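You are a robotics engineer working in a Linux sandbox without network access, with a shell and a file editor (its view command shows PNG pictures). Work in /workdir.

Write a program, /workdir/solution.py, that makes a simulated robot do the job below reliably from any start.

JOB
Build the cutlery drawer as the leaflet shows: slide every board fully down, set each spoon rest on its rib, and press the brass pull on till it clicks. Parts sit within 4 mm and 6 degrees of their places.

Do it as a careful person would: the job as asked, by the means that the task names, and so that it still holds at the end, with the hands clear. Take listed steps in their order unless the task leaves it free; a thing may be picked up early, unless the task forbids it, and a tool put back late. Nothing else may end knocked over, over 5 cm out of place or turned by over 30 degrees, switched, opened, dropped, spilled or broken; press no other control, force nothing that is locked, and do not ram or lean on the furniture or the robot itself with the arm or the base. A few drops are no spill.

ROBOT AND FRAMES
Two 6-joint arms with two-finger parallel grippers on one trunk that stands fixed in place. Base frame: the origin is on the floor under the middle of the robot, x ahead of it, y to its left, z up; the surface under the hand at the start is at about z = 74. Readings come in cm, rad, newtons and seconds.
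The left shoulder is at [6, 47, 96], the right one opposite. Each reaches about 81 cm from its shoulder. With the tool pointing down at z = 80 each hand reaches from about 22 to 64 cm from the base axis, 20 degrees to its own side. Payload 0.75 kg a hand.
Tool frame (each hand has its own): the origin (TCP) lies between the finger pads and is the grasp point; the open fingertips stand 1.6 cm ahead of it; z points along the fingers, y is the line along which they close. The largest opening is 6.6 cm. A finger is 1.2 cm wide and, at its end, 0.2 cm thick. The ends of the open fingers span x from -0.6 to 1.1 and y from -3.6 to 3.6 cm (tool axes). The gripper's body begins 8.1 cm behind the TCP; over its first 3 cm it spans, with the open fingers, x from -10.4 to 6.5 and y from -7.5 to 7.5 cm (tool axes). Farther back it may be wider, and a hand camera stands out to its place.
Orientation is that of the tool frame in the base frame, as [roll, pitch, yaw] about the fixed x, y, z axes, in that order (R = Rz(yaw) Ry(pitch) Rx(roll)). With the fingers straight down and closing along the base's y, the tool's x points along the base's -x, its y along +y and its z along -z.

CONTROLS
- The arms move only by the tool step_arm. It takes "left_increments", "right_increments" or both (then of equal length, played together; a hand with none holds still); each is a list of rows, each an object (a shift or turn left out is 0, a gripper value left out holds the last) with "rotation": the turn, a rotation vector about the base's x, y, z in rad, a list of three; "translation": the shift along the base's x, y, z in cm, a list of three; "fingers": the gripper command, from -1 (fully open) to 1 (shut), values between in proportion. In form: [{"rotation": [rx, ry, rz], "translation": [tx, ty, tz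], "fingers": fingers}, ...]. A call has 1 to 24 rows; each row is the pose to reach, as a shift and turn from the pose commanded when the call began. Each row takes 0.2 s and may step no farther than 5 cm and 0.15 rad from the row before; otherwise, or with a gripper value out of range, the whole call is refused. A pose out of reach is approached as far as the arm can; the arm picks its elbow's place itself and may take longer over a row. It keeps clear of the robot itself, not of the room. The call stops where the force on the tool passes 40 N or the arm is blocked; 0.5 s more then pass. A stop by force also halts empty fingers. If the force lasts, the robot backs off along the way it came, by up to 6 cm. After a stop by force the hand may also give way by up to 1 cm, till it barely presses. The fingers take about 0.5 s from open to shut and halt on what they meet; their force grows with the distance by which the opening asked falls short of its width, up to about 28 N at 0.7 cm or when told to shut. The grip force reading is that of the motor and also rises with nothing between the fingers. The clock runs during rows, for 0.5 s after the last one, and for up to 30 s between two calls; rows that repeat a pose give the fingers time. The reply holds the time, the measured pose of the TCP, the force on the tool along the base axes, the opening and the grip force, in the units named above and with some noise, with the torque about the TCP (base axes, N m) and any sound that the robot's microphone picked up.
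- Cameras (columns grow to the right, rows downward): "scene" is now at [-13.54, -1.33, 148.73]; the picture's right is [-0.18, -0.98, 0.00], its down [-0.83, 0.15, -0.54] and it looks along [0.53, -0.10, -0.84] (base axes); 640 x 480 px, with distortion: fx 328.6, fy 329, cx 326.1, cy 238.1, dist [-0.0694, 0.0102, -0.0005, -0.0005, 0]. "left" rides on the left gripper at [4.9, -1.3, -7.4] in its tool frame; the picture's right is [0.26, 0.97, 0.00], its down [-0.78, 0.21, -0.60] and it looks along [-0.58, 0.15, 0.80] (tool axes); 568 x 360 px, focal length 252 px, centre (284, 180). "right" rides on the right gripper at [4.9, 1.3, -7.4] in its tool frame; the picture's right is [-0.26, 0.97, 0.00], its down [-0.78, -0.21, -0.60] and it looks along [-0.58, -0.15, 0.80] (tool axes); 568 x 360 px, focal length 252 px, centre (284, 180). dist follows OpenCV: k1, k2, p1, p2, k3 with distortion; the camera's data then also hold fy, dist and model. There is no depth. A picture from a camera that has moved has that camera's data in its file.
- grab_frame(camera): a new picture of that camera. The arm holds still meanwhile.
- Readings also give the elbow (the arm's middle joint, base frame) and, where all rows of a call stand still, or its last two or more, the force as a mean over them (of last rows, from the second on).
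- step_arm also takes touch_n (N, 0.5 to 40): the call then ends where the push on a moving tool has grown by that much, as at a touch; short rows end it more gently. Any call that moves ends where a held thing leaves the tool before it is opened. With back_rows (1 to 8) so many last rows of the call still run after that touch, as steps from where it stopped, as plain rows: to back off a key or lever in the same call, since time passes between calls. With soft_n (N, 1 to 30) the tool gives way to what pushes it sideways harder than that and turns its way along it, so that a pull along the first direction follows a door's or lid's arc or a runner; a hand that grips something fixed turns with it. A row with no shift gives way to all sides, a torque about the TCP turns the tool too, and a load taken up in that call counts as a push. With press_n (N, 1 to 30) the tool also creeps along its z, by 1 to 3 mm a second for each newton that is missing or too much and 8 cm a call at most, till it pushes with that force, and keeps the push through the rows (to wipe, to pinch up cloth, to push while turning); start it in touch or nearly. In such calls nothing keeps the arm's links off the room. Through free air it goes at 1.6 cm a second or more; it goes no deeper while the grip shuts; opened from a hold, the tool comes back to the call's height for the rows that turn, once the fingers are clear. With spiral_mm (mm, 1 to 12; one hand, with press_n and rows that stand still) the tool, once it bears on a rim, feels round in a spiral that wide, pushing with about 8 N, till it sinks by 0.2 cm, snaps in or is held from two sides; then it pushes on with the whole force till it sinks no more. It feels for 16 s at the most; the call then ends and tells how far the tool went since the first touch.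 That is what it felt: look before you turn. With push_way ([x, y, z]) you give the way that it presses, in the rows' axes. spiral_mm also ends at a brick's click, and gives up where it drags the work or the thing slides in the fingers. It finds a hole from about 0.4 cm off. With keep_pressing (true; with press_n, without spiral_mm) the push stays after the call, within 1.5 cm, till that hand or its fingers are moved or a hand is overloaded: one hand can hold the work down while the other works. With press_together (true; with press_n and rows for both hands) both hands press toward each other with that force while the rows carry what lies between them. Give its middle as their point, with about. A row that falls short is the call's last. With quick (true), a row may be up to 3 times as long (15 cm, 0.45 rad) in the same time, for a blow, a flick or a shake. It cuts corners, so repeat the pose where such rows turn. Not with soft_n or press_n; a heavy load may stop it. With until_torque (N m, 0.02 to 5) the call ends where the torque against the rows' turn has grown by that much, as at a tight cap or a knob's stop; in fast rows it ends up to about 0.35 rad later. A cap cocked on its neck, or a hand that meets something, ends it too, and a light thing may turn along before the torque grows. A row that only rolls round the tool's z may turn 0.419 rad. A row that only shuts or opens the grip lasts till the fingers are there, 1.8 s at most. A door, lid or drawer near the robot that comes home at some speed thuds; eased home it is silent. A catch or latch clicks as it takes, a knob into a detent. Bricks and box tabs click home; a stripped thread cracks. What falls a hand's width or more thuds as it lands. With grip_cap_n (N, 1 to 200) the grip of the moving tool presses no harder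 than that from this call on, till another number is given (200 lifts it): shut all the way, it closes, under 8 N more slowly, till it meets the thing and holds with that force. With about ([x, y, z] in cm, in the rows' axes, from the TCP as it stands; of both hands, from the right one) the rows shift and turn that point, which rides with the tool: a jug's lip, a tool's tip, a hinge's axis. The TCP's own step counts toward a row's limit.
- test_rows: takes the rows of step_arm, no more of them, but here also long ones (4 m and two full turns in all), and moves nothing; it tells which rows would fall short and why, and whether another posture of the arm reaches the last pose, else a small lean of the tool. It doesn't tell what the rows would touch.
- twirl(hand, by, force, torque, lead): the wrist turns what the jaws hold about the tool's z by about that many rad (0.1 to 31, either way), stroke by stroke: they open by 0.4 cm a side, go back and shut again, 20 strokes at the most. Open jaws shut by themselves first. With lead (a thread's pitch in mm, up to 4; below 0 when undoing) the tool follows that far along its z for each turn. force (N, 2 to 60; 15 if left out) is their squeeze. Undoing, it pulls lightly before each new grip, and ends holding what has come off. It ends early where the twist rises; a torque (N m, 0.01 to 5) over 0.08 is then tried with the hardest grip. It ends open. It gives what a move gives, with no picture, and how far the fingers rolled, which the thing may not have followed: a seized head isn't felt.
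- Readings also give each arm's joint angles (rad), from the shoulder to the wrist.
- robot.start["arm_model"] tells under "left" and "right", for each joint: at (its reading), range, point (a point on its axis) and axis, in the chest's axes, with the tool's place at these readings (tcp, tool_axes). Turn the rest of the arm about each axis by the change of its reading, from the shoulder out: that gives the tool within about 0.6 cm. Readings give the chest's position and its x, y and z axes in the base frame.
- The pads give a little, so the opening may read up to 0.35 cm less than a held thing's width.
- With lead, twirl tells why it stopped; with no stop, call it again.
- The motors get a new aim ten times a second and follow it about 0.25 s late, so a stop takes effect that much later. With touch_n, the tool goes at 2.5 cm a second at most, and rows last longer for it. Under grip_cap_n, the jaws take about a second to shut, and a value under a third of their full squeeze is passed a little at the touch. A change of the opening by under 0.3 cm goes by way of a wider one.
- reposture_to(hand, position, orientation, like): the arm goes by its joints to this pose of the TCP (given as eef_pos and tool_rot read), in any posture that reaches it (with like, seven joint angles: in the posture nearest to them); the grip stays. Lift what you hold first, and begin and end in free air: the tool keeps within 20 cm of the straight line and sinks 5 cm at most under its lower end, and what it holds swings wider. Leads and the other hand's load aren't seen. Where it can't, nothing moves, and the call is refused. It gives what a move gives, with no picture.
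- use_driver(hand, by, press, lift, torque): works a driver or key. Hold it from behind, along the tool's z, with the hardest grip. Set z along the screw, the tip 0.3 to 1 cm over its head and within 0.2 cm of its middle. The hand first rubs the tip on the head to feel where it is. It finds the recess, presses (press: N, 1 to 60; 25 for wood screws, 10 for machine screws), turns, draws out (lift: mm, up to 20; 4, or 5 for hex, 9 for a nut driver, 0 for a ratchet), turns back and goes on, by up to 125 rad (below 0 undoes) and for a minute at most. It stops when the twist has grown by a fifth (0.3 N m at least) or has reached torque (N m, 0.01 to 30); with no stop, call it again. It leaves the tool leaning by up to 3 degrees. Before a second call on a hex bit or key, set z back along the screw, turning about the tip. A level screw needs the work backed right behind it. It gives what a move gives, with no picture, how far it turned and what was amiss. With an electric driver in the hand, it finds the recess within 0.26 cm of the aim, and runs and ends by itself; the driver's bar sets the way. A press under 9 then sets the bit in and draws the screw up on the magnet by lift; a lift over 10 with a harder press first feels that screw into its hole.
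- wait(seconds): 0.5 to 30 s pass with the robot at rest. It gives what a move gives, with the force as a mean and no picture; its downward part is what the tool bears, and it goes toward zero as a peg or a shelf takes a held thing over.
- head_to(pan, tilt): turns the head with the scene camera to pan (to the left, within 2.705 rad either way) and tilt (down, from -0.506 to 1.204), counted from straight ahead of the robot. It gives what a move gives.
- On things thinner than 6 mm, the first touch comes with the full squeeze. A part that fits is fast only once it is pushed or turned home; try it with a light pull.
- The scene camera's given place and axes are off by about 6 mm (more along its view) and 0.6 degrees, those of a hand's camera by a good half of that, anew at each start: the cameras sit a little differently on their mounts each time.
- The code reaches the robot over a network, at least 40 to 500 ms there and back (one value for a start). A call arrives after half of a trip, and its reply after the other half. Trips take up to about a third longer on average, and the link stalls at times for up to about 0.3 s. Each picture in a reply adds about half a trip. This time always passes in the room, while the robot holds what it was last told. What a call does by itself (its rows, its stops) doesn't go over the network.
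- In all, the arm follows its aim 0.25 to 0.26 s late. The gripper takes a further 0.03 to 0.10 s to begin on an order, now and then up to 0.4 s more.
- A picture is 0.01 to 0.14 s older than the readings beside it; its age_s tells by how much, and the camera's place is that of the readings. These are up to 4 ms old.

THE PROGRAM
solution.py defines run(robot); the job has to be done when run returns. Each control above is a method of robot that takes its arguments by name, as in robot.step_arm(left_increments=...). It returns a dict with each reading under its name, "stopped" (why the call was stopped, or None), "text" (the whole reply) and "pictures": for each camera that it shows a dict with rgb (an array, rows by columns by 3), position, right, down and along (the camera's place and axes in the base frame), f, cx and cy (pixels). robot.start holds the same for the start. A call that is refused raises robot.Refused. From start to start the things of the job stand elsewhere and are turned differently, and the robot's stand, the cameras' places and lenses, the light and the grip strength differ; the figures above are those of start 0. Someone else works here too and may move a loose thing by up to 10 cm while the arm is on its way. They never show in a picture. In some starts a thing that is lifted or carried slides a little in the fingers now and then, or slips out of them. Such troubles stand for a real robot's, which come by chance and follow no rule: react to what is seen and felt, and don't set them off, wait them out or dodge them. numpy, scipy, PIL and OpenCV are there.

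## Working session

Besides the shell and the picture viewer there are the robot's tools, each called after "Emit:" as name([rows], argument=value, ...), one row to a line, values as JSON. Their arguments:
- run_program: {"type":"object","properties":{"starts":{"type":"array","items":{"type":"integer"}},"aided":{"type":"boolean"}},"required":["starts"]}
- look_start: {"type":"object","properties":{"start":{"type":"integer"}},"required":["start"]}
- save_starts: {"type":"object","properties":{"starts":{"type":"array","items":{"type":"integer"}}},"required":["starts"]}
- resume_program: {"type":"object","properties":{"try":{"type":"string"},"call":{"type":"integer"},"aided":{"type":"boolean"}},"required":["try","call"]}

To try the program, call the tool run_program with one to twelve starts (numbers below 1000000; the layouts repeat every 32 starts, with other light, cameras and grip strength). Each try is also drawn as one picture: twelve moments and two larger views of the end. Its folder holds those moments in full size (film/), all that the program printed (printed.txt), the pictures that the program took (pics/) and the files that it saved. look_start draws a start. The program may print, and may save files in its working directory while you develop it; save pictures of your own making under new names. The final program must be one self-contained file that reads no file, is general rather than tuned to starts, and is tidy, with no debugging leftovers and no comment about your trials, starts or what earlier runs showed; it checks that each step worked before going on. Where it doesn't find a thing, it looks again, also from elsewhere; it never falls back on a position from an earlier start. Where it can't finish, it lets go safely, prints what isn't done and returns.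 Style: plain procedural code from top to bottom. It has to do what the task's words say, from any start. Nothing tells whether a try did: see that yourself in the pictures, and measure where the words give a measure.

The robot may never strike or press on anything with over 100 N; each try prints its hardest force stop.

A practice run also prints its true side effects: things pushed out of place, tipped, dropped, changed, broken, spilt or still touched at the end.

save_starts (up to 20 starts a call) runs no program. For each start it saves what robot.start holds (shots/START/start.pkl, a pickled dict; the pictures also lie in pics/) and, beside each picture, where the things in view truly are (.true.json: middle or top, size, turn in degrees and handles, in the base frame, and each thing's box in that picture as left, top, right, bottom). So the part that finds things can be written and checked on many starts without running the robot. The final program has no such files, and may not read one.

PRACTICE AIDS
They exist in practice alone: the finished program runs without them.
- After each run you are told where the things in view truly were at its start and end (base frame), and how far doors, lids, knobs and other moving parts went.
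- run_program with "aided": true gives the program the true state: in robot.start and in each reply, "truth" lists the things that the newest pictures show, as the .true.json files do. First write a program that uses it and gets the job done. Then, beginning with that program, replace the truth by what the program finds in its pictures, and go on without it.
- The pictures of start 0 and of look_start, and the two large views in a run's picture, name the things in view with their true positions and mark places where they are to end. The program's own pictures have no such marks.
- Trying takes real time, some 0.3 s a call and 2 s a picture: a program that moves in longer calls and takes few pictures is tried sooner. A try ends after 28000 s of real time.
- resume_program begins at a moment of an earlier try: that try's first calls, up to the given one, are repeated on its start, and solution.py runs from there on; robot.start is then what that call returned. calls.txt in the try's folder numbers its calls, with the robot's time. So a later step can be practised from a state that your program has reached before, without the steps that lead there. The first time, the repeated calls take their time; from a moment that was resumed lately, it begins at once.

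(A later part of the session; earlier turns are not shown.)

```bash
cd /workdir; cat src/g_plan.py
```

```text
# ------------------------------------------------------------------ what goes where, and by which grip

SEATS = {                      # in the shell's frame, in the order of the leaflet
    'end board': [flat(END_X[0], 0, QUARTER, FLOOR_Z), flat(END_X[1], 0, -QUARTER, FLOOR_Z)],
    'long divider': [flat(LONG_X, y, 0, FLOOR_Z) for y in LONG_Y],
    'cross divider': [flat(x, 0, QUARTER, FLOOR_Z) for x in CROSS_X],
    'spoon rest': [flat(RIB_X, y, QUARTER, FLOOR_Z) for y in RIB_Y],
    'front': [flat(18.22, 0, QUARTER, 0.12)],
    'pull': [flat(18.22, 0, QUARTER, 6.82)]}
BOARDS = ('end board', 'long divider', 'cross divider')
EITHER_WAY = ('cross divider', 'spoon rest')
ENTRY = {'end board': 6.1, 'long divider': 6.1, 'cross divider': 6.1, 'spoon rest': 4.8, 'front': 3.3, 'pull': 1.4}
GRIP_SPOTS = {                 # x of the spots, their y and heights, the width there, and the opening that comes to it
    'shell': ((-12.5, -7, -2, 1, 6.7, 12.4), 11.2, (6.0,), 1.22, 3.8),
    'end board': ((-2.7, -1.7, 1.7, 2.7), 0, (4.2, 5.0), 0.9, 2.5),
    'long divider': ((-6, -3, 0, 2, 7), 0, (3.4, 4.2), 0.6, 2.3),
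    'cross divider': ((-2.73, 2.73), 0, (3.6, 4.3), 0.6, 2.3),
    'spoon rest': ((0,), 0, (2.2, 2.6), 2.4, 4.4),
    'front': ((-3, 0, 3), 0, (7.2, 7.9), 1.5, 3.3),
    'pull': ((0,), -1, (2.2,), 4.0, 5.8)}
SQUARE = np.eye(4)             # the skew of fingers that come squarely to a grip
HANDING = 3.0                  # what it is worth not to have to hand a board over
HAND_BULK = np.array([(-8.6, 0, -12.6, 3), (5.6, 0, -8.8, 2.4), (0, -5.8, -9.8, 2.1), (0, 5.8, -9.8, 2.1)])
FRONT_BULK = np.array([(x, -0.2, 1, 1) for x in np.linspace(-12.6, 12.6, 18)])


def grips(kind, spots=None, leans=range(-36, 37, 9)):
    """Tool poses in the thing's frame, and what speaks against each."""
    spots, (_, y, heights, _, _) = spots or GRIP_SPOTS[kind][0], GRIP_SPOTS[kind]
    choices = list(itertools.product(spots, (y, -y) if kind == 'shell' else (y,), heights, (1, -1), leans))
    poses = [pose(rot_y(np.radians(lean)) @ np.diag([-side, side, -1]), (x, y, z + 1.6 * np.cos(np.radians(lean)) - 1.6))
             for x, y, z, side, lean in choices]
    droop = 0.25 if kind == 'front' else 0.08
    return np.array(poses), np.array([(lean / 27) ** 2 + droop * abs(x) + 2 * (z - heights[0]) for x, _, z, _, lean in choices])


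def jaws(kind, grip, skew=SQUARE):
    """The width that a grip takes, and the opening that comes to it."""
    if abs(grip[1, 1]) > 0.5:
        return GRIP_SPOTS[kind][3], min(GRIP_SPOTS[kind][4] + 2 * abs(skew[1, 3]), 6.6)
    return (1.94, 3.0) if kind == 'front' else (np.ptp(SHAPES[kind].outline @ grip[:3, 1]), 6.6)


def approach(tools):
    """From where the hand comes to one or many poses: from above, but in the plane of its pads."""
    way = UP - tools[..., :3, 1] * tools[..., 2:3, 1]
    return way / (np.linalg.norm(way, axis=-1, keepdims=True) + 1e-9)


def backed(tools, distance):
    tools = tools.copy()
    tools[..., :3, 3] += distance * approach(tools)
    return tools


def ease_at(hand, tools, lift):
    """How well the hand reaches these poses and those above them, clear of the leaflet and of the robot itself."""
    ease = np.minimum(joints_for(hand, tools)[1], joints_for(hand, shift(z=lift) @ tools)[1] + 0.3)
    ease = np.minimum(ease, tools[..., 0, 3] - 22)
    tall, bulk = [(shape, T) for shape, T in obstacles() if shape.high[2] > 15], moved(tools[ease > 0], HAND_BULK)
    from_base = (np.linalg.norm(bulk[..., :2] - shoulder(hand)[:2], axis=-1) - bulk[..., 3]).min(-1) - 8.3
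    ease[ease > 0] = np.minimum(ease[ease > 0], 2 * (np.minimum(room(bulk, tall, 0), from_base) - 0.7))
    return ease


def grip_quality(hand, tools, opening, things):
    """How well the hand can come down to each of these poses among the things; below 0 it can't, or has failed there twice."""
    quality, spheres = ease_at(hand, tools, 3.5), hand_spheres(hand, opening)
    failures = sum(np.linalg.norm((tools - T) * [4, 4, 4, 1], axis=(-2, -1)) < 2 for T in W.failed[hand])
    quality = np.minimum(quality, np.array([99, 0.1, -1])[np.minimum(failures, 2)])
    for distance in (0, 1.5, 3, 5):
        good = quality > 0
        quality[good] = np.minimum(quality[good], 10 * (room(moved(backed(tools[good], distance), spheres), things) - 0.15))
    return quality


def pick_quality(hand, part, shells=None):
    """How well each grip picks the part up: with the shell where it stands, or at each of these poses."""
    tools, opening = place(part) @ grips(part.kind)[0], GRIP_SPOTS[part.kind][4]
    if shells is None:
        return grip_quality(hand, tools, opening, obstacles(but=[part]))[None]
    quality = np.tile(grip_quality(hand, tools, opening, obstacles(but=[part] + in_shell())), (len(shells), 1))
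    near = np.flatnonzero(np.linalg.norm(shells[:, :3, 3] - place(part)[:3, 3], axis=1) < 32)
    spheres, back = hand_spheres(hand, opening), np.linalg.inv(shells[near])
    spheres = np.vstack([spheres[:1], spheres[(spheres[:, 3] > 0.9) & (spheres[:, 2] > -6)]])
    for k in np.flatnonzero(quality[0] > 0):
        placed = moved(back @ tools[k], spheres)
        gap = box_distance(placed[..., :3], np.array([-17.4, -12.4, 0]), np.array([18.5, 12.4, 7.5])) - placed[..., 3]
        quality[near, k] = np.minimum(quality[near, k], 3 * (gap.min(1) - 0.7))
    return quality


def passing_grips(hand, part):
    """The grips by which a hand can pick a board up for the other one: at its top or, where it lies flat, across it."""
    half, thick, high = part.shape.high
    spots = [x for x in (-12, -8.2, -2.7, 2.7, 8.2, 12) if abs(x) < half - 2]
    pinches = np.array([grip for grip in grips(part.kind, spots, range(-56, 57, 8))[0] if grip[0, 3] * grip[0, 2] < -2])
    spans = np.array([pose(rot_x(-up * QUARTER) @ np.diag([-side, side, -1]), (x, up * (1.6 - thick), high / 2))
                      for x in spots for up in (1, -1) for side in (1, -1)])
    found = []
    for poses, spare in ((pinches, 0), (spans, 0.4)):
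        tools = shift(z=spare) @ place(part) @ poses
        found += list(poses[grip_quality(hand, tools, jaws(part.kind, poses[0])[1], obstacles(but=[part])) > 0.5])
    return found


def ways_to_seat(job, shells=None, handing=False):
    """Each hand, part, seat and turn, with how good each grip is for it (below 0: no good) at each pose of the shell."""
    (kind, seats, parts), stands = job, place(W.shell)[None] if shells is None else shells
    poses, costs = grips(kind)
    built = [(thing.shape, place_in(thing, W.shell)) for thing in in_shell() if thing not in parts]
    space = np.full(len(stands), 4.0)
    if kind == 'front':
        space = 3 * (room(moved(stands @ SEATS[kind][0], FRONT_BULK), obstacles(but=parts + in_shell()), 0) - 1)
    for hand in HANDS if parts else ():
        picks = [pick_quality(hand, part, shells) for part in parts]
        handed = [handing and kind in BOARDS and len(passing_grips(OTHER[hand], part)) > 0 for part in parts]
        spheres = hand_spheres(hand, GRIP_SPOTS[kind][3] + 0.8)
        for seat, turn in itertools.product(seats, (0, np.pi) if kind in EITHER_WAY else (0,)):
            goal = SEATS[kind][seat] @ pose(rot_z(turn))
            fitting = room(moved(goal @ poses, spheres), built, 0) > 0.25
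            k = np.flatnonzero(fitting & ((np.max(picks, (0, 1)) > 0) | any(handed)))
            ease = np.minimum(ease_at(hand, stands[:, None] @ (goal @ poses[k]), ENTRY[kind] + 1), space[:, None])
            for part, pick_ease, can_be_handed in zip(parts, picks, handed) if len(k) else ():
                direct = pick_ease[:, k] > 0
                values = 2 + 2 * np.sqrt(ease.clip(0, 4)) - costs[k]
                values += np.where(direct, 0.7 * np.sqrt(pick_ease[:, k].clip(0, 2)), 1 - HANDING)
                values = np.where((ease > 0) & (direct | can_be_handed), values.clip(0.1), -1)
                yield SimpleNamespace(part=part, seat=seat, goal=goal, hand=hand, grips=poses[k], values=values, direct=direct)


def open_jobs():
    """For each step of the leaflet that isn't done: the kind of part, its free seats, and the parts that may go in next."""
    jobs = []
    for kind, seats in SEATS.items():
        parts = [thing for thing in W.things if thing.kind == kind]
        free = [seat for seat in range(len(seats)) if seat not in [part.seat for part in parts]]
        loose = [part for part in parts if part.seat is None]
        if free:
            jobs.append((kind, free, [part for part in loose if part.parent is W.shell] or loose))
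    return jobs


def best_way():
    """The best way to go on with the shell where it stands, or None."""
    ways = [way for way in ways_to_seat(open_jobs()[0], handing=True) if way.values.max() > 0]
    for way in ways:
        values = way.values[0] + W.random.normal(size=len(way.grips)) * 0.3 * min(W.setbacks, 3)
        k = np.argmax(np.where(way.values[0] > 0, values, -9))
        way.grip, way.value, way.handed, way.skew = way.grips[k], values[k], not way.direct[0, k], SQUARE
    return max(ways, key=lambda way: way.value, default=None)


def meeting(part, taker, taking):
    """A grip for the other hand, and a pose in the air at which it can hold a board out to the hand that takes it so."""
    giver, opening, options = OTHER[taker], GRIP_SPOTS[part.kind][4], []
    spots = W.random.uniform((26, -18, TABLE_Z + 11, -np.pi, -0.9), (46, 18, TABLE_Z + 26, np.pi, 0.9), (2000, 5))
    poses = np.array([pose(rot_z(yaw) @ rot_x(roll), (x, y, z)) for x, y, z, yaw, roll in spots])
    ease = grip_quality(taker, poses @ taking, opening, obstacles(but=[part]))
    poses, ease = poses[ease > 1], ease[ease > 1]
    for grip in passing_grips(giver, part):
        spheres = moved(grip[None], hand_spheres(giver, jaws(part.kind, grip)[1]))
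        gap, tools = apart(spheres, moved(taking, hand_spheres(taker, opening)))[0], poses @ grip
        least = np.where(tools[:, 2, 2] < -0.4, np.minimum(ease_at(giver, tools, 3.5), ease), -1)
        values = np.minimum(least, 5) + 2 * min(gap, 2) - 0.25 * abs(grip[0, 3]) - grip[2, 3] + 2 * poses[:, 2, 2]
        options += [(values[k], grip, poses[k]) for k in np.argsort(-values)[:4] if least[k] > 1 and gap > 0]
    for _, grip, T in sorted(options, key=lambda option: -option[0])[:40]:
        going, coming = [arm_spheres(hand, [joints_for(hand, backed(tool, distance))[0] for distance in (0, 2.5, 5, 8)])
                         for hand, tool in ((giver, T @ grip), (taker, T @ taking))]
        if min(apart(coming, going[0]).min(), apart(going[:3], coming[0]).min()) > 0:
            return SimpleNamespace(part=part, hand=giver, grip=grip, skew=SQUARE, target=T)
    return None


# ------------------------------------------------------------------ setting a part aside

EDGES = np.array([np.eye(4), pose(rot_y(np.pi), (0, 0, 8.36))])        # take a grip on the front to its top or lower edge


def loose_grips(part):
    """Sets of grips to move a part by. A small one may be taken by its sides or by its ends, from all round."""
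    if part.kind not in ('spoon rest', 'pull'):
        return [grips(part.kind)[0]]
    pinch = (0, 0, 1.3) if part.kind == 'spoon rest' else (0, -1, 1.2)
    choices = list(itertools.product((0, np.pi), np.radians(range(0, 360, 9)), (0.3, 0.7)))
    return [np.array([pose(rot_z(closing + side) @ rot_y(lean), pinch) @ shift(z=depth - 1.6) for side, lean, depth in choices])
            for closing in (0, QUARTER)]


def on_table(poses):
    return (poses[:, 0, 3] > W.table_edge + 4) & (poses[:, 1, 3] > -62)


def free_places(part, stances):
    """Poses at which the part is clear of everything, in one of these stances, and by how much."""
    spots = W.random.uniform((W.table_edge + 4, -57, TABLE_Z), (58, 45, TABLE_Z), (3000, 3))
    targets = np.array([shift(*spot) @ stances[W.random.integers(len(stances))] for spot in spots])
    clear = room(moved(targets, np.pad(part.shape.outline[::3], ((0, 0), (0, 1)))), obstacles(but=[part]), 0)
    return targets[clear > 2], clear[clear > 2]


def best_place(part, choices, targets, liking):
    """The best of the choices (hand, grip, skew, quality), with the target at which it sets the part down."""
    others, options = obstacles(but=[part]), []
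    for k in W.random.permutation(len(choices))[:80]:
        hand, grip, skew, quality = choices[k]
        opening, ease = jaws(part.kind, grip)[1], ease_at(hand, targets @ grip, 3.5)
        chosen = np.argsort(-liking + 99 * (ease < 0.5))[:100]
        least = np.minimum(grip_quality(hand, targets[chosen] @ grip, opening, others), quality)
        values = liking[chosen] + 5 * np.sqrt(np.clip(least, 0, 4)) - 3 * (place(part) @ grip)[2, 2] - opening
        options += [SimpleNamespace(part=part, hand=hand, grip=grip, skew=skew, target=targets[chosen[n]],
                                    value=values[n] + 20 * np.trace(skew)) for n in np.flatnonzero(least > 0)]
    return max(options, key=lambda option: option.value, default=None)


def place_aside(part, choices, righting=True):
    """How to take a part by one of the choices to a free place, and stand it there more upright if it isn't."""
    if not choices:
        return None
    stances = np.array(resting(part.kind, part.fallen))
    uprightness, least_upright = stances[:, 2, 2].round(), min(round(place(part)[2, 2]) + 1, 1) if righting else -1
    targets, clear = free_places(part, stances[(np.abs(stances[:, 2, 2] - uprightness) < 0.01) & (uprightness >= least_upright)])
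    handy = np.max([ease_at('right', targets @ grip, 3.5) for grip in grips(part.kind)[0][[4, 13]]], 0)
    liking = np.minimum(clear, 6) + np.clip(handy, -4, 4) + np.minimum(np.abs(targets[:, 1, 3]), 45) / 6 + 10 * targets[:, 2, 2]
    return best_place(part, choices, targets, liking)


def skewed_grips(part, turns):
    """Hand, grip, skew and quality of the grips that come to a part tilted and rolled by these turns (degrees)."""
    others, choices = obstacles(but=[part]), []
    for (tilt, roll), hand, poses in itertools.product(turns, HANDS, loose_grips(part)):
        skew = shift(z=0.8) @ nudge(spread(0, (tilt, 0, roll))) @ shift(z=-0.8)
        width, opening = jaws(part.kind, poses[0], skew)
        quality = grip_quality(hand, place(part) @ poses @ skew, opening, others)
        choices += [(hand, poses[k], skew, quality[k]) for k in np.flatnonzero(quality > 0) if width < 4 or not roll]
    return choices


def shovels(part, poses, depth):
    """Grips in which a finger goes this deep under the top edge of a lying front, with their quality at each of its poses."""
    others = obstacles(but=[part])
    for hand, x, side, tilt in itertools.product(HANDS, GRIP_SPOTS['front'][0], (1, -1), np.radians((16, 24, 32, 38))):
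        grip, under = pose(np.diag([-side, side, -1]), (x, 0, 9.98 - depth)), -side * np.sign(poses[0, 2, 1])
        skew = pose(rot_x(-under * tilt), (0, 0.76 * under, 1.62 - depth)) @ shift(0, -3.4 * under, depth - 1.62)
        yield hand, grip, skew, grip_quality(hand, shift(z=0.55) @ poses @ grip @ skew, 6.6, others)


def shovel_grips(part, depth, edge=EDGES[0]):
    return [(hand, edge @ grip, skew, quality[0]) for hand, grip, skew, quality in shovels(part, place(part)[None] @ edge, depth)
            if quality[0] > 0]


def way_to_turn(part):
    """How to turn a lying front round whose top edge can't be reached: taken by its lower edge, it is laid on its back."""
    choices = shovel_grips(part, 2.2, EDGES[1]) or shovel_grips(part, 1.1, EDGES[1])
    lying, clear = free_places(part, [T @ pose(rot_x(-QUARTER), (0, -4.18, 1.34)) for T in headings(360, 5)])
    if not choices or not len(lying):
        return None
    onward = np.max([quality for *_, quality in shovels(part, lying, 1.1)], 0)
    sloping = shift(z=-0.58) @ lying @ pose(rot_x(-0.44), (0, 0.76, 8.36)) @ shift(0, -0.76, -8.36)
    return best_place(part, choices, sloping[onward > 0], (np.minimum(clear, 6) + 4 * np.minimum(onward, 2))[onward > 0])


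def way_to_prop(part):
    """How to get a gap under a front that lies on its face: held by a channel, that end is dragged onto a rack."""
    start, others, outline, options = place(part), obstacles(but=[part]), np.pad(part.shape.outline, ((0, 0), (0, 1))), []
    rails = np.vstack([carry(place(rack), rack.shape.outline[rack.shape.outline[:, 2] == 2])
                       for rack in W.things if rack.kind in RACK_SLOTS])
    for end in (-1, 1):
        carried, propped = [pose(rot_z(end * slope), (-13.4 * end, -0.76, 0)) @ shift(13.4 * end, 0.76) for slope in (0.14, 0.09)]
        lying = np.array([flat(x, y, yaw_of(start) + 0.7 * W.random.normal()) @ pose(rot_x(QUARTER), (-9 * end, 4.18, 0.76))
                          for x, y, _ in np.tile(rails, (5, 1))])
        lying = lying[(room(moved(lying @ propped, outline), others, 0) > -0.35) & on_table(lying @ shift(-8 * end, 0, 4))]
        costs = np.array([np.linalg.norm(offset(start, T) * [1, 1, 1, 12, 12, 12]) / 10 for T in lying])
        for T, cost in zip(lying[np.argsort(costs)[:40]], np.sort(costs)):
            path = np.array([between(start, T, share) @ carried for share in np.linspace(0, 1, 9)])
            gaps = room(moved(path, outline), others, 0)
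            if gaps.min() < min(gaps[0] - 0.1, 0.2):
                continue
            onward = np.max([quality for *_, quality in shovels(part, T @ propped @ EDGES, 2.2)], 0) - [0, 0.01]
            for hand, lean, side in itertools.product(HANDS, (-0.3, 0, 0.3), (QUARTER, -QUARTER)):
                grip = pose(rot_x(QUARTER + lean) @ rot_z(side), (11.2 * end, 0.6 + 0.4 * abs(lean), 4)) @ shift(z=-1.62)
                quality = min(grip_quality(hand, np.r_[start[None], path[::2]] @ grip, 3, others).min(), onward.max())
                value = np.sqrt(np.clip(quality, 0, 3)) - cost - 3 * abs(lean) + (onward[0] > 0.5)
                options += [SimpleNamespace(part=part, hand=hand, grip=grip, skew=SQUARE, path=path[[0, -1]],
                                            target=T @ propped, value=value)] * int(quality > 0)
    return max(options, key=lambda option: option.value, default=None)


def way_aside(part):
    """How to set a part aside. Where the fingers can't come to it squarely, they come askew and turn it as they shut."""
    lying = place(part)[2, 1] * (part.kind == 'front')
    tries = [(skewed_grips, [(0, 0)]), (skewed_grips, itertools.product((-24, -14, 0, 14, 24), (-20, 0, 20)))]
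    tries += [(shovel_grips, depth) for depth in (2.2, 1.1) if abs(lying) > 0.7]
    way = next(filter(None, (place_aside(part, choose(part, how)) for choose, how in tries)), None)
    if way is None and abs(lying) > 0.7:
        way = way_to_turn(part)
    return way_to_prop(part) if way is None and lying > 0.7 else way


# ------------------------------------------------------------------ where the shell should stand

CELL_TURN = np.radians(5)
FOOT_RADIUS = 19               # how far from its middle the shell rubs on the table
STAYING = 3.0                  # what it is worth not to have to slide the shell


def shell_routes(things):
    """The poses to which the shell can be slid, how long the way is, and for each the pose before it on the way."""
    origin, free = np.array([0.0, -60.0]), np.ones((200, 240), np.uint8)
    free[:37] = 0
    others = np.vstack([carry(T, shape.outline) for shape, T in things])
    others = others[others[:, 2] < TABLE_Z + 9]
    free[tuple(np.clip(np.round((others[:, :2] - origin) * 2).astype(int), 0, (199, 239)).T)] = 0
    distance = cv2.distanceTransform(free, cv2.DIST_L2, 5) / 2
    start = place(W.shell)
    rim = np.vstack([carry(place_in(thing, W.shell), thing.shape.outline) for thing in in_shell()])[:, :2]
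    corners = cv2.boxPoints(cv2.minAreaRect(rim.astype(np.float32)))
    rim = np.vstack([np.linspace(corners[k - 1], corners[k], 24, endpoint=False) for k in range(4)])
    xs = start[0, 3] + np.arange(np.floor(28 - start[0, 3]), np.ceil(66 - start[0, 3]))
    ys = start[1, 3] + np.arange(np.floor(-28 - start[1, 3]), np.ceil(22 - start[1, 3]))
    X, Y, A = np.meshgrid(xs, ys, yaw_of(start) + CELL_TURN * np.arange(72), indexing='ij')
    gap = np.full(X.shape, 9.0)
    for u, v in rim:
        i = np.round((X + u * np.cos(A[0, 0]) - v * np.sin(A[0, 0]) - origin[0]) * 2).astype(int)
        j = np.round((Y + u * np.sin(A[0, 0]) + v * np.cos(A[0, 0]) - origin[1]) * 2).astype(int)
        gap = np.minimum(gap, distance[i.clip(0, 199), j.clip(0, 239)])
    first = np.abs(xs - start[0, 3]).argmin(), np.abs(ys - start[1, 3]).argmin(), 0
    near = (np.hypot(X - X[first], Y - Y[first]) < 2.5) & (np.abs(wrap(A - A[first])) < 0.1)
    usable = near | ((gap > 0.7) & (X > min(W.table_edge + 7, X[first])))
    number = np.where(usable, np.cumsum(usable).reshape(usable.shape) - 1, -1)
    padded = np.pad(np.pad(number, ((1, 1), (1, 1), (0, 0)), constant_values=-1), ((0, 0), (0, 0), (1, 1)), 'wrap')
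    sources, targets, lengths = [], [], []
    for i, j, k in itertools.product(range(3), repeat=3):
        beside = padded[i:i + len(xs), j:j + len(ys), k:k + 72][usable]
        length = np.linalg.norm([i - 1, j - 1, 1.5 * (k - 1)]) * (1 + 3 / (gap[usable] + 0.2) ** 2)
        sources.append(np.flatnonzero(beside >= 0))
        targets.append(beside[beside >= 0])
        lengths.append(length[beside >= 0])
    graph = sparse.csr_matrix((np.concatenate(lengths), (np.concatenate(sources), np.concatenate(targets))))
    length, before = dijkstra(graph, indices=number[first], return_predecessors=True)
    poses = np.array([flat(*cell) for cell in zip(X[usable], Y[usable], A[usable])])
    return poses, np.where((gap[usable] > 1) | (length == 0), length, np.inf), before


def better_shell_path(ignoring=()):
    """The way to the pose in which the most of the next parts can go in (None if none can), and how good that is."""
    poses, length, before = shell_routes(obstacles(but=in_shell() + list(ignoring))[:-2])
    cells = np.r_[length.argmin(), W.random.permutation(np.flatnonzero(np.isfinite(length)))[:2500]]
    score, going = np.r_[STAYING, -0.03 * length[cells[1:]]], np.arange(len(cells))
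    for number, job in enumerate(open_jobs()):
        (kind, seats, parts), shells = job, poses[cells[going]]
        values = -np.ones((len(seats) + len(parts), len(going)))
        for way in ways_to_seat(job, shells, handing=number == 0):
            value = np.where((shells @ way.goal)[:, 0, 3] > W.table_edge, way.values.max(1), -1)
            rows = [seats.index(way.seat), len(seats) + parts.index(way.part)]
            values[rows] = np.maximum(values[rows], value)
        score[going] += np.maximum(values, 0).sum(0) / (2 + 0.6 * number)
        if number == 0:
            score += np.where(values.max(0) < 0, -np.inf, values.max(0).clip(0, 6.3))
        going = going[(values[:len(seats)].min(0) > 0) & np.isfinite(score[going])]
        if not len(going):
            break
    path = [cells[score.argmax()]]
    while before[path[-1]] >= 0:
        path.append(before[path[-1]])
    return poses[path[::-1]] if np.isfinite(score.max()) else None, score.max()


def hold_on_shell(path):
    """The hand and grip that take the shell farthest along the path with the least twist, and how far that is."""
    (poses, costs), options = grips('shell'), []
    built = [(thing.shape, place_in(thing, W.shell)) for thing in in_shell()[1:]]
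    ahead = np.array([offset(T, path[min(k + 3, len(path) - 1)]) for k, T in enumerate(path)])[:, None]
    lever = poses[:, 0, 3] * ahead[..., 1] - poses[:, 1, 3] * ahead[..., 0]
    torque = (FOOT_RADIUS ** 2 * ahead[..., 5] - lever) / (np.linalg.norm(ahead * [1, 1, 0, 0, 0, FOOT_RADIUS], axis=-1) + 1e-6)
    tools, twisted = path[:, None] @ poses, path[:, None] @ poses
    twisted[..., :3, :3] = np.array([[rot_z(x) for x in row] for row in 0.5 * np.tanh(torque / 12)]) @ tools[..., :3, :3]
    for hand in HANDS:
        spheres = hand_spheres(hand, GRIP_SPOTS['shell'][4])
        good = (joints_for(hand, twisted)[1] > 1.2) & (room(moved(poses, spheres), built, 0) > 0.3)
        good &= np.abs(np.diff(joints_for(hand, np.r_[tools[:1], twisted])[0], axis=0)).max(-1) < 1
        good[0] &= ease_at(hand, tools[0], 3.5) > 0.3
        for k in range(0, len(path), 3):
            good[k, good[k]] = room(moved(twisted[k, good[k]], spheres), obstacles(but=in_shell())) > 0.5
        good = good.cumprod(0)
        score = (good * np.clip(1.7 - np.abs(torque) / 15, 0.1, 1)).sum(0) - costs
        options += [(score[k], hand, poses[k], good[:, k].sum() - 1) for k in np.flatnonzero(good.sum(0) > 1)]
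    return max(options, key=lambda option: option[0])[1:] if options else None


# ------------------------------------------------------------------ where to look from

def viewpoints(hand, spots, distances, most=120):
    """Postures, clear of everything, from which the hand's camera faces one of the spots."""
    count, lens = 15 * most, W.lens[hand]
    heading, drop = W.random.uniform(-np.pi, np.pi, count), W.random.uniform(0.35, 1.45, count)
    sight = np.c_[np.cos(heading) * np.cos(drop), np.sin(heading) * np.cos(drop), -np.sin(drop)]
    eyes = spots[W.random.integers(len(spots), size=count)] - sight * W.random.uniform(*distances, (count, 1))
    raise_aim = rot_x(np.arctan(-0.5 * lens.K[1, 2] / lens.K[1, 1]))
    cameras = np.array([pose(rot_z(a) @ rot_y(QUARTER + b) @ rot_z(roll) @ raise_aim, eye)
                        for a, b, roll, eye in zip(heading, drop, W.random.uniform(-np.pi, np.pi, count), eyes)])
    return usable(hand, cameras @ inv(place_in(W.camera[hand], W.arm[hand])), most)


def usable(hand, tools, most):
    joints, ease = joints_for(hand, tools)
    joints = joints[(ease > 1) & (np.abs(joints[:, 3]) < 1.7)][:most]
    return joints[arm_room(hand, joints) > 3] if len(joints) else joints


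def edges_in_view(hand, q, wanted):
    now, W.q[hand] = W.q[hand], q - W.arm[hand].T
    view = SimpleNamespace(name=hand, K=W.lens[hand].K, size=W.lens[hand].size, T=place(W.camera[hand]))
    scene = bodies()
    W.q[hand] = now
    return view, scene, edge_samples(view, scene, wanted, 9.0)


def expected_doubt(hand, q, part, prior):
    """How unsure the part's ends would still be, relative to the shell, after a picture from this posture."""
    view, scene, S = edges_in_view(hand, q, [part] + in_shell())
    G = sample_twists(view, S) @ adjoint(place(part))
    J = np.c_[G * (S.body == [body[0] for body in scene].index(part))[:, None], G]
    information = J.T @ (J * sample_weights(view, S, np.where(np.abs(S.sign) > 0.25, 1.5, 0.15))[:, None])
    information[:6, :6] += np.linalg.inv(prior)
    information[6:, 6:] += np.diag(spread(0.5, 1) ** -2)
    half = part.shape.high[0]
    return np.sqrt(np.diag(np.linalg.inv(information))[:6] @ np.array([1.3, 1.3, 1, 2, half, 1.3 * half]) ** 2)


def watch(hand, part, anew=False):
    """Takes the hand to where its camera best shows how the part lies in the shell."""
    if W.opening[hand] < 6:
        set_fingers(hand, 6.6)
    now, J = true_joints(hand), twist_in(part, W.shell)
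    prior = 2 * J @ W.cov @ J.T + np.diag(spread(0.1, (0.3, 1.5, 0.3)) ** 2)
    ends = carry(place(part), [(x * part.shape.high[0], 0, 1) for x in (-0.8, -0.3, 0.3, 0.8)])
    joints, options = viewpoints(hand, ends, (14, 32), 160)[:45], []
    if not anew and arm_room(hand, [now])[0] > 3:
        options.append((0.9 * expected_doubt(hand, now, part, prior), now))
    for _ in range(2):
        for q in joints:
            if not anew or np.linalg.norm(offset(tool_at(hand, now), tool_at(hand, q))[:3]) > 8:
                options.append((expected_doubt(hand, q, part, prior) * (1 + 0.05 * np.abs(q - now).max()), q))
        options.sort(key=lambda option: option[0])
        nearby = [tool_at(hand, q) @ nudge(W.random.normal(size=6) * spread(2.5, 9)) for _, q in options[:4] * 12]
        joints = usable(hand, np.array(nearby), 48)[:20] if nearby else []
    return any(route(hand, q) is not None and travel(hand, q) for _, q in options[:6])
```

```bash
cd /workdir; cat src/h_skills.py src/y_run.py
```

```text
# ------------------------------------------------------------------ taking hold

def lift(hand, height, opening=None):
    """Raises the hand straight up as far as the arm allows, and from the shoulder beyond that."""
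    top = place(W.arm[hand])[2, 3] + height
    for _ in range(3):
        T = place(W.arm[hand])
        rise = top - T[2, 3]
        if rise < 1.2:
            break
        straight = max([z for z in np.linspace(0, rise, 8) if joints_for(hand, shift(z=z) @ T)[1] > -0.3], default=0)
        path = line(hand, W.arm[hand], shift(z=straight) @ T, 1.0)
        drive(hand, path + [raised(path[-1], z / 50) for z in np.arange(1, rise - straight + 0.5)], opening)


def let_go(hand, opening):
    set_fingers(hand, opening)
    W.held[hand] = None
    fade(W.hand[hand], np.eye(4), 0.5, SLACK)


def back_out(hand, distance):
    """Takes the open fingers off a thing."""
    T = place(W.arm[hand])
    if abs(T[2, 1]) > 0.2:
        glide(hand, W.arm[hand], backed(T, distance))
    else:
        lift(hand, distance)


def grasp(hand, thing, grip, skew=SQUARE):
    """Brings the fingers round the thing, by sight, and shuts them. Tells whether they hold it."""
    (W.width[hand], opening), expected = jaws(thing.kind, grip, skew), place(thing)
    T = expected @ grip @ skew
    over = ((carry(expected, thing.shape.outline) - T[:3, 3]) @ approach(T)).max() + 2.4
    if not travel(hand, above(hand, shift(z=-over) @ backed(T, over), over + 3), opening):
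        W.failed[hand].append(T)
        return False
    if abs(W.opening[hand] - opening) > 0.3:
        set_fingers(hand, opening)
    for distance in (over, 0):
        look(hand)
        seen = any(map(is_seen, in_shell())) or not distance if thing is W.shell else is_seen(thing)
        if not seen or np.linalg.norm(offset(expected, place(thing)) * [1, 1, 1, 8, 8, 8]) > 3:
            thing.sure = seen
            lift(hand, 3)
            return False
        T = backed(place(thing) @ grip @ skew, distance)
        glide(hand, W.hand[hand], T)
        settle(hand, W.hand[hand], T, spread((0.25, 0.15, 0.25), (1.5, 2, 1.2)), 2)
    set_fingers(hand, 0)
    if holds(hand) or skew[1, 1] < 0.99 and W.opening[hand] > W.width[hand]:
        return True
    W.failed[hand].append(T)
    let_go(hand, opening)
    back_out(hand, over + 2)
    thing.sure = False
    return False


def holds(hand):
    return abs(W.opening[hand] + 0.12 - W.width[hand]) < 0.3


def take_up(way):
    """Lifts the part that the fingers have shut on. Tells whether it has come along."""
    hand, part = way.hand, way.part
    rise = 8.5 - carry(part.T, part.shape.outline)[:, 2].min() if part.parent is W.shell else 5
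    part.guess, W.held[hand] = place(part), part
    attach(part, W.hand[hand])
    part.T = way.skew @ part.T
    lift(hand, rise)
    loosen(part, spread((0.12, 0.4, 0.12), (4, 2, 3)), way.grip)
    closing = np.abs(way.grip[:3, 1]) > 0.5
    constrain(part, W.hand[hand], inv(way.grip), spread(np.where(closing, 0.1, 3), np.where(closing, 30, 0.8)))
    look(hand)
    return holds(hand)


def pick(way):
    return grasp(way.hand, way.part, way.grip, way.skew) and take_up(way)


def hand_over(way):
    """The other hand picks the board up and holds it out. Tells whether the hand that is to put it in has it."""
    part, giving = way.part, None
    for k in np.argsort(-way.values[0])[:min(24, (way.values > 0).sum())]:
        if not giving:
            way.grip, giving = way.grips[k], meeting(part, way.hand, way.grips[k])
    if not giving or not pick(giving):
        return False
    giver = giving.hand
    if not travel(giver, joints_for(giver, giving.target @ inv(part.T))[0]):
        return False
    allow_motion(part, 1.2)
    look(giver)
    if not any(holds(giver) and grasp(way.hand, part, way.grip) for _ in range(3)):
        return False
    attach(part, W.hand[way.hand])
    let_go(giver, jaws(part.kind, giving.grip)[1])
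    W.held[way.hand] = part
    back_out(giver, 5)
    park(giver)
    return take_up(way)


def drag_end(way):
    """Takes a lying front by a channel, raises that end and drags it along. That grip would not bear all its weight."""
    hand, part = way.hand, way.part
    if not grasp(hand, part, way.grip):
        return False
    part.guess, W.held[hand] = place(part), part
    attach(part, W.hand[hand])
    dragged = all(glide(hand, part, T, 0.8, free=False) and holds(hand) for T in way.path)
    loosen(part, spread(0.2, (4, 4, 4)), way.grip @ shift(z=1.35))
    return dragged


def stand(way, opening, heights=(1.2, -0.1)):
    """Stands the held part on the table by way of these heights, and opens the fingers so far."""
    hand, part = way.hand, way.part
    if heights[0] > 1 and not travel(hand, above(hand, way.target @ inv(part.T), 5)) or not holds(hand):
        return False
    for height in heights:
        allow_motion(part, 0.7)
        look(hand)
        glide(hand, part, shift(z=height) @ way.target, 0.4, free=height > 0)
    attach(part, None)
    let_go(hand, opening)
    put(part, None, shift(*(place(part) - way.target)[:2, 3]) @ way.target, spread((0.4, 0.4, 0.05), (0.5, 0.5, 4)), upright=True)
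    return True


def set_down(way, heights=(1.2, -0.1)):
    """Lets the part go at its target. If it is to lie, it sinks onto the table with the finger under it, which slides out."""
    hand, part, lying = way.hand, way.part, way.target[2, 2] < 0.5
    if not stand(way, jaws(part.kind, way.grip, way.skew)[1], heights):
        return False
    glide(hand, W.hand[hand], place(W.hand[hand]) @ shift(z=-3.5 if lying else -1.5), 0.5)
    lift(hand, 5)
    look(hand)
    part.sure = is_seen(part) and not lying
    part.fallen = not part.sure
    return True


def regrip(way):
    """Takes a part anew that has shifted in the fingers; meanwhile it stands on the table between them."""
    hand, part = way.hand, way.part
    aside = place_aside(part, [(hand, inv(part.T), SQUARE, 4)])
    if aside and stand(aside, W.width[hand] + 0.6):
        glide(hand, W.hand[hand], place(part) @ way.grip, 0.4)
        set_fingers(hand, 0)
        take_up(way)
    return holds(hand)


def press(hand, point, depth, force, sways=()):
    """Pushes straight down on a point, with these sways of the joints till something clicks, and eases off again.

    Each joint is commanded on by as much as it gives."""
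    q, T, clicks = true_joints(hand), place(W.hand[hand]), W.clicks
    give = -force * joint_twists(hand, q, point)[2] / STIFFNESS
    pressed = joints_to(hand, W.hand[hand], shift(z=-depth) @ T) + give
    drive(hand, np.linspace(q, pressed, 9)[1:], free=False)
    for sway in sways:
        if W.clicks == clicks:
            drive(hand, pressed + sway, free=False)
    eased = true_joints(hand)
    drive(hand, np.linspace(eased + give, eased, 5)[1:], free=False)


def poke(thing, spot, depth, force):
    """Presses down on a spot of a thing with the shut fingertips."""
    choices = list(itertools.product(range(4), range(-36, 37, 12)))
    turns = np.array([pose(rot_z(yaw_of(place(thing)) + k * QUARTER) @ rot_y(np.radians(180 + lean))) @ shift(-0.19, 0, -1.62)
                      for k, lean in choices])
    costs = np.array([(lean / 27) ** 2 + 0.5 * (k % 2 == 0) for k, lean in choices])
    tools = shift(*carry(place(thing), spot)) @ turns
    quality = np.array([grip_quality(hand, shift(z=0.5) @ tools, 0, obstacles(but=[thing])) for hand in HANDS])
    side, k = np.unravel_index(np.where(quality > 0, np.sqrt(np.clip(quality, 0, 4)) - costs, -9).argmax(), quality.shape)
    hand = HANDS[side]
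    if quality[side, k] <= 0 or not travel(hand, above(hand, tools[k], 5)):
        return
    look(hand)
    set_fingers(hand, 0.15)
    for height in (1.5, 0.4):
        T = shift(*carry(place(thing), spot) + height * UP) @ turns[k]
        glide(hand, W.hand[hand], T, 0.6)
        settle(hand, W.hand[hand], T, spread((0.2, 0.2, 0.3), 3), 2)
        look(hand)
    press(hand, carry(place(thing), spot), depth + 0.4, force)
    glide(hand, W.hand[hand], shift(z=1.5) @ T, 0.25)
    lift(hand, 5)
    set_fingers(hand, 6.6)


# ------------------------------------------------------------------ sliding the shell

def drag(hand, path):
    """Leads the gripped shell along the path by sight. Returns the step of the path that it has come to."""
    shell, at, stalled, lead = W.shell, 0, 0, np.zeros(2)
    grip = place_in(W.hand[hand], shell)
    while stalled < 7:
        before, tool = place(shell), place(W.hand[hand])
        T = path[min(at + 2, len(path) - 1)] @ grip
        T[:3, :3] = rot_z(np.clip(wrap(yaw_of(tool @ inv(grip)) - yaw_of(before)), -0.5, 0.5)) @ T[:3, :3]
        T[:2, 3] += lead + np.clip(tool - before @ grip, -1, 1)[:2, 3]
        if joints_for(hand, T)[1] < -0.2 or not glide(hand, W.hand[hand], T, 0.8, free=False):
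            break
        lead = np.clip(0.7 * (T - place(W.hand[hand]))[:2, 3], -2.5, 2.5)
        carried = place(W.hand[hand]) @ inv(tool) @ before
        shell.T = flat(*carried[:2, 3], yaw_of(carried), before[2, 3])
        loosen(shell, spread((0.6, 0.6, 0.02), (0.1, 0.1, 3.5)), upright=True)
        loosen(W.hand[hand], 2 * SLACK)
        look('scene', in_shell())
        look(hand, in_shell())
        misses = [np.linalg.norm(offset(place(shell), T) * [1, 1, 0, 0, 0, 14]) for T in path[at:at + 4]]
        at, stalled = at + np.argmin(misses), 0 if np.argmin(misses) else stalled + 1
        if at == len(path) - 1 or W.opening[hand] < 0.6:
            break
    glide(hand, W.hand[hand], pose((place(shell) @ grip)[:3, :3], place(W.hand[hand])[:3, 3]), free=False)
    return at


def slide_shell(path):
    """Slides the shell along the path, with a new grip where need be. Tells whether it has come to the end."""
    for _ in range(5):
        hold = hold_on_shell(path)
        if hold is None:
            return False
        hand, grip, last = hold
        park(OTHER[hand])
        if not grasp(hand, W.shell, grip):
            return False
        path = path[drag(hand, path[:last + 1]):]
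        let_go(hand, GRIP_SPOTS['shell'][4])
        lift(hand, 5)
        allow_motion(W.shell, 0.5)
        look(hand, in_shell())
        path[0] = place(W.shell)
        if len(path) < 3:
            return True
    return False




# ------------------------------------------------------------------ the job

def take_stock():
    """Looks over the table with the hands out of the way, and searches for what isn't where it was taken to be."""
    for hand in HANDS:
        park(hand)
    look('scene')
    for hand in HANDS:
        if W.mismatches[hand] > 3 and W.shell in W.things and shell_is_seen():
            calibrate_arm(hand)
    due = ['shell'] + [kind for kind, _, _ in open_jobs()[:1]]
    for thing in movables():
        thing.sure &= thing.seat is not None or thing.share is None or thing.share > 0.3
        thing.sure &= thing.kind != 'pull' or 'pull' not in due or thing.lead >= CERTAIN
    lost = [thing for thing in W.missing if thing.kind in due or thing.kind in SEATS and thing.guess is not None]
    for thing in [thing for thing in movables() if not thing.sure] + lost:
        find_again(thing)


def empty(hand):
    """After a failure: what the hand still holds is set down, and what it has lost will be searched for."""
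    part = W.held[hand]
    for righting in (True, False):
        aside = part and W.held[hand] and holds(hand) and place_aside(part, [(hand, inv(part.T), SQUARE, 4)], righting)
        if aside:
            set_down(aside)
    if W.held[hand] and holds(hand):
        points, others = np.pad(carry(place(part), part.shape.outline), ((0, 0), (0, 1))), obstacles()
        drop = next(z for z in np.arange(0, 99, 0.2) if room(moved(shift(z=-z), points), others) < 0.1)
        glide(hand, part, shift(z=-drop) @ place(part), 0.5, free=False)
    if W.held[hand]:
        attach(part, None)
        part.sure, part.fallen = False, True
        lose(part)
        let_go(hand, 6.6)
        lift(hand, 5)


def fit_part(way):
    if hand_over(way) if way.handed else pick(way):
        for _ in range(3):
            if bring(way) and put_in(way):
                leave(way)
                return make_sure(way)
            if not holds(way.hand) or not W.shell.sure and not find_again(W.shell):
                break
            if np.linalg.norm(offset(inv(way.part.T), way.grip) / spread(0.8, 8)) > 1 and not regrip(way):
                break
    for hand in HANDS:
        empty(hand)
    return False


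def set_aside(way):
    way.part.moves += 1
    if way.part.kind == 'front' and abs(way.grip[0, 1]) > 0.5:
        done = drag_end(way) and set_down(way, [-0.1])
    else:
        done = pick(way) and set_down(way)
    empty(way.hand)
    return done


def clear_the_way(score):
    """Sets a part aside that keeps the shell from a much better place than one of this score. Tells whether there was one."""
    loose = [thing for thing in movables() if thing.kind not in BOARDS and thing not in in_shell() and thing.moves < 2]
    path, freer = better_shell_path(loose)
    if path is None or freer < score + 4:
        return False
    swept = [(W.shell.shape, T) for T in path[1:]]
    gaps = [room(np.pad(carry(place(thing), thing.shape.outline), ((0, 0), (0, 1))), swept, 0) for thing in loose]
    ways = (way_aside(loose[k]) for k in np.argsort(gaps) if gaps[k] < 1.5)
    way = next(filter(None, ways), None)
    if way:
        W.setbacks += not set_aside(way)
    return way is not None


def prospect(way, due):
    """How well the work could go on with a thing set aside in this way; it is something if a due part gets free."""
    start = snapshot()
    put(way.part, None, way.target, np.zeros(6))
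    score = better_shell_path()[1]
    if not np.isfinite(score):
        score = 5 * any(way_aside(part) for part in due if part is not way.part)
    restore(start)
    return score


def make_room():
    """Sets aside what helps the most: the part that is due if it lies badly, or something in the way."""
    parts = open_jobs()[0][2]
    if parts[0].kind == 'pull' and 0.8 < place(parts[0])[2, 2] < 0.97 and W.setbacks % 4 < 2:
        poke(parts[0], (0, 0.3, 1.6), 0.4, 2)
        return inspect(parts[0]) and place(parts[0])[2, 2] > 0.97
    loose = [thing for thing in movables() if thing.seat is None and thing is not W.shell and (thing in parts or thing.moves < 2)
             and (thing.kind in ('spoon rest', 'pull', 'front') or thing.parent is not None and thing.parent is W.shell)]
    ways = [way for way in map(way_aside, loose) if way]
    for way in ways:
        away = min(np.linalg.norm(place_in(way.part, part)[:3, 3]) for part in parts)
        way.value = prospect(way, parts) - 2 * way.part.moves - 3 * (way.part.kind == 'front') - 0.03 * away
        way.value += 15 * (way.part in parts and place(way.part)[2, 2] < 0.8)
    way = max(ways, key=lambda way: way.value, default=None)
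    return way is not None and set_aside(way)


def build():
    """Goes through the leaflet. Before each part it slides the shell or clears the way where that is needed."""
    slides = 0
    for _ in range(70):
        take_stock()
        if not open_jobs() or W.setbacks > 7:
            return
        if W.shell not in W.things or not open_jobs()[0][2]:
            W.setbacks += 4
            continue
        way = best_way()
        value = way.value if way else 0
        if way and way.part.kind == 'front':
            value = min(value, max([later.values.max() for later in ways_to_seat(open_jobs()[1])], default=0))
        path, score = better_shell_path() if value < 5.8 and slides < (3 if value < 4.5 else 1) else (None, -np.inf)
        if path is not None and len(path) > 2:
            slides += 1
            W.setbacks += not slide_shell(path)
        elif value < 4.5 and slides < 3 and clear_the_way(score):
            slides = 0
        elif way is None:
            slides = 0
            W.setbacks += 2 - make_room()
        elif fit_part(way):
            slides, W.setbacks = 0, 0
        else:
            W.setbacks += 1


def run(robot):
    begin(robot)
    try:
        if survey():
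            build()
    except (robot.Refused, ValueError, IndexError) as fault:
        print('Cannot go on:', fault)
    for hand in HANDS:
        empty(hand)
        park(hand)
    undone = [f'{len(seats)} x {kind}' for kind, seats, _ in open_jobs()]
    print('Not done: ' + ', '.join(undone) if undone else 'The drawer is built.')
```

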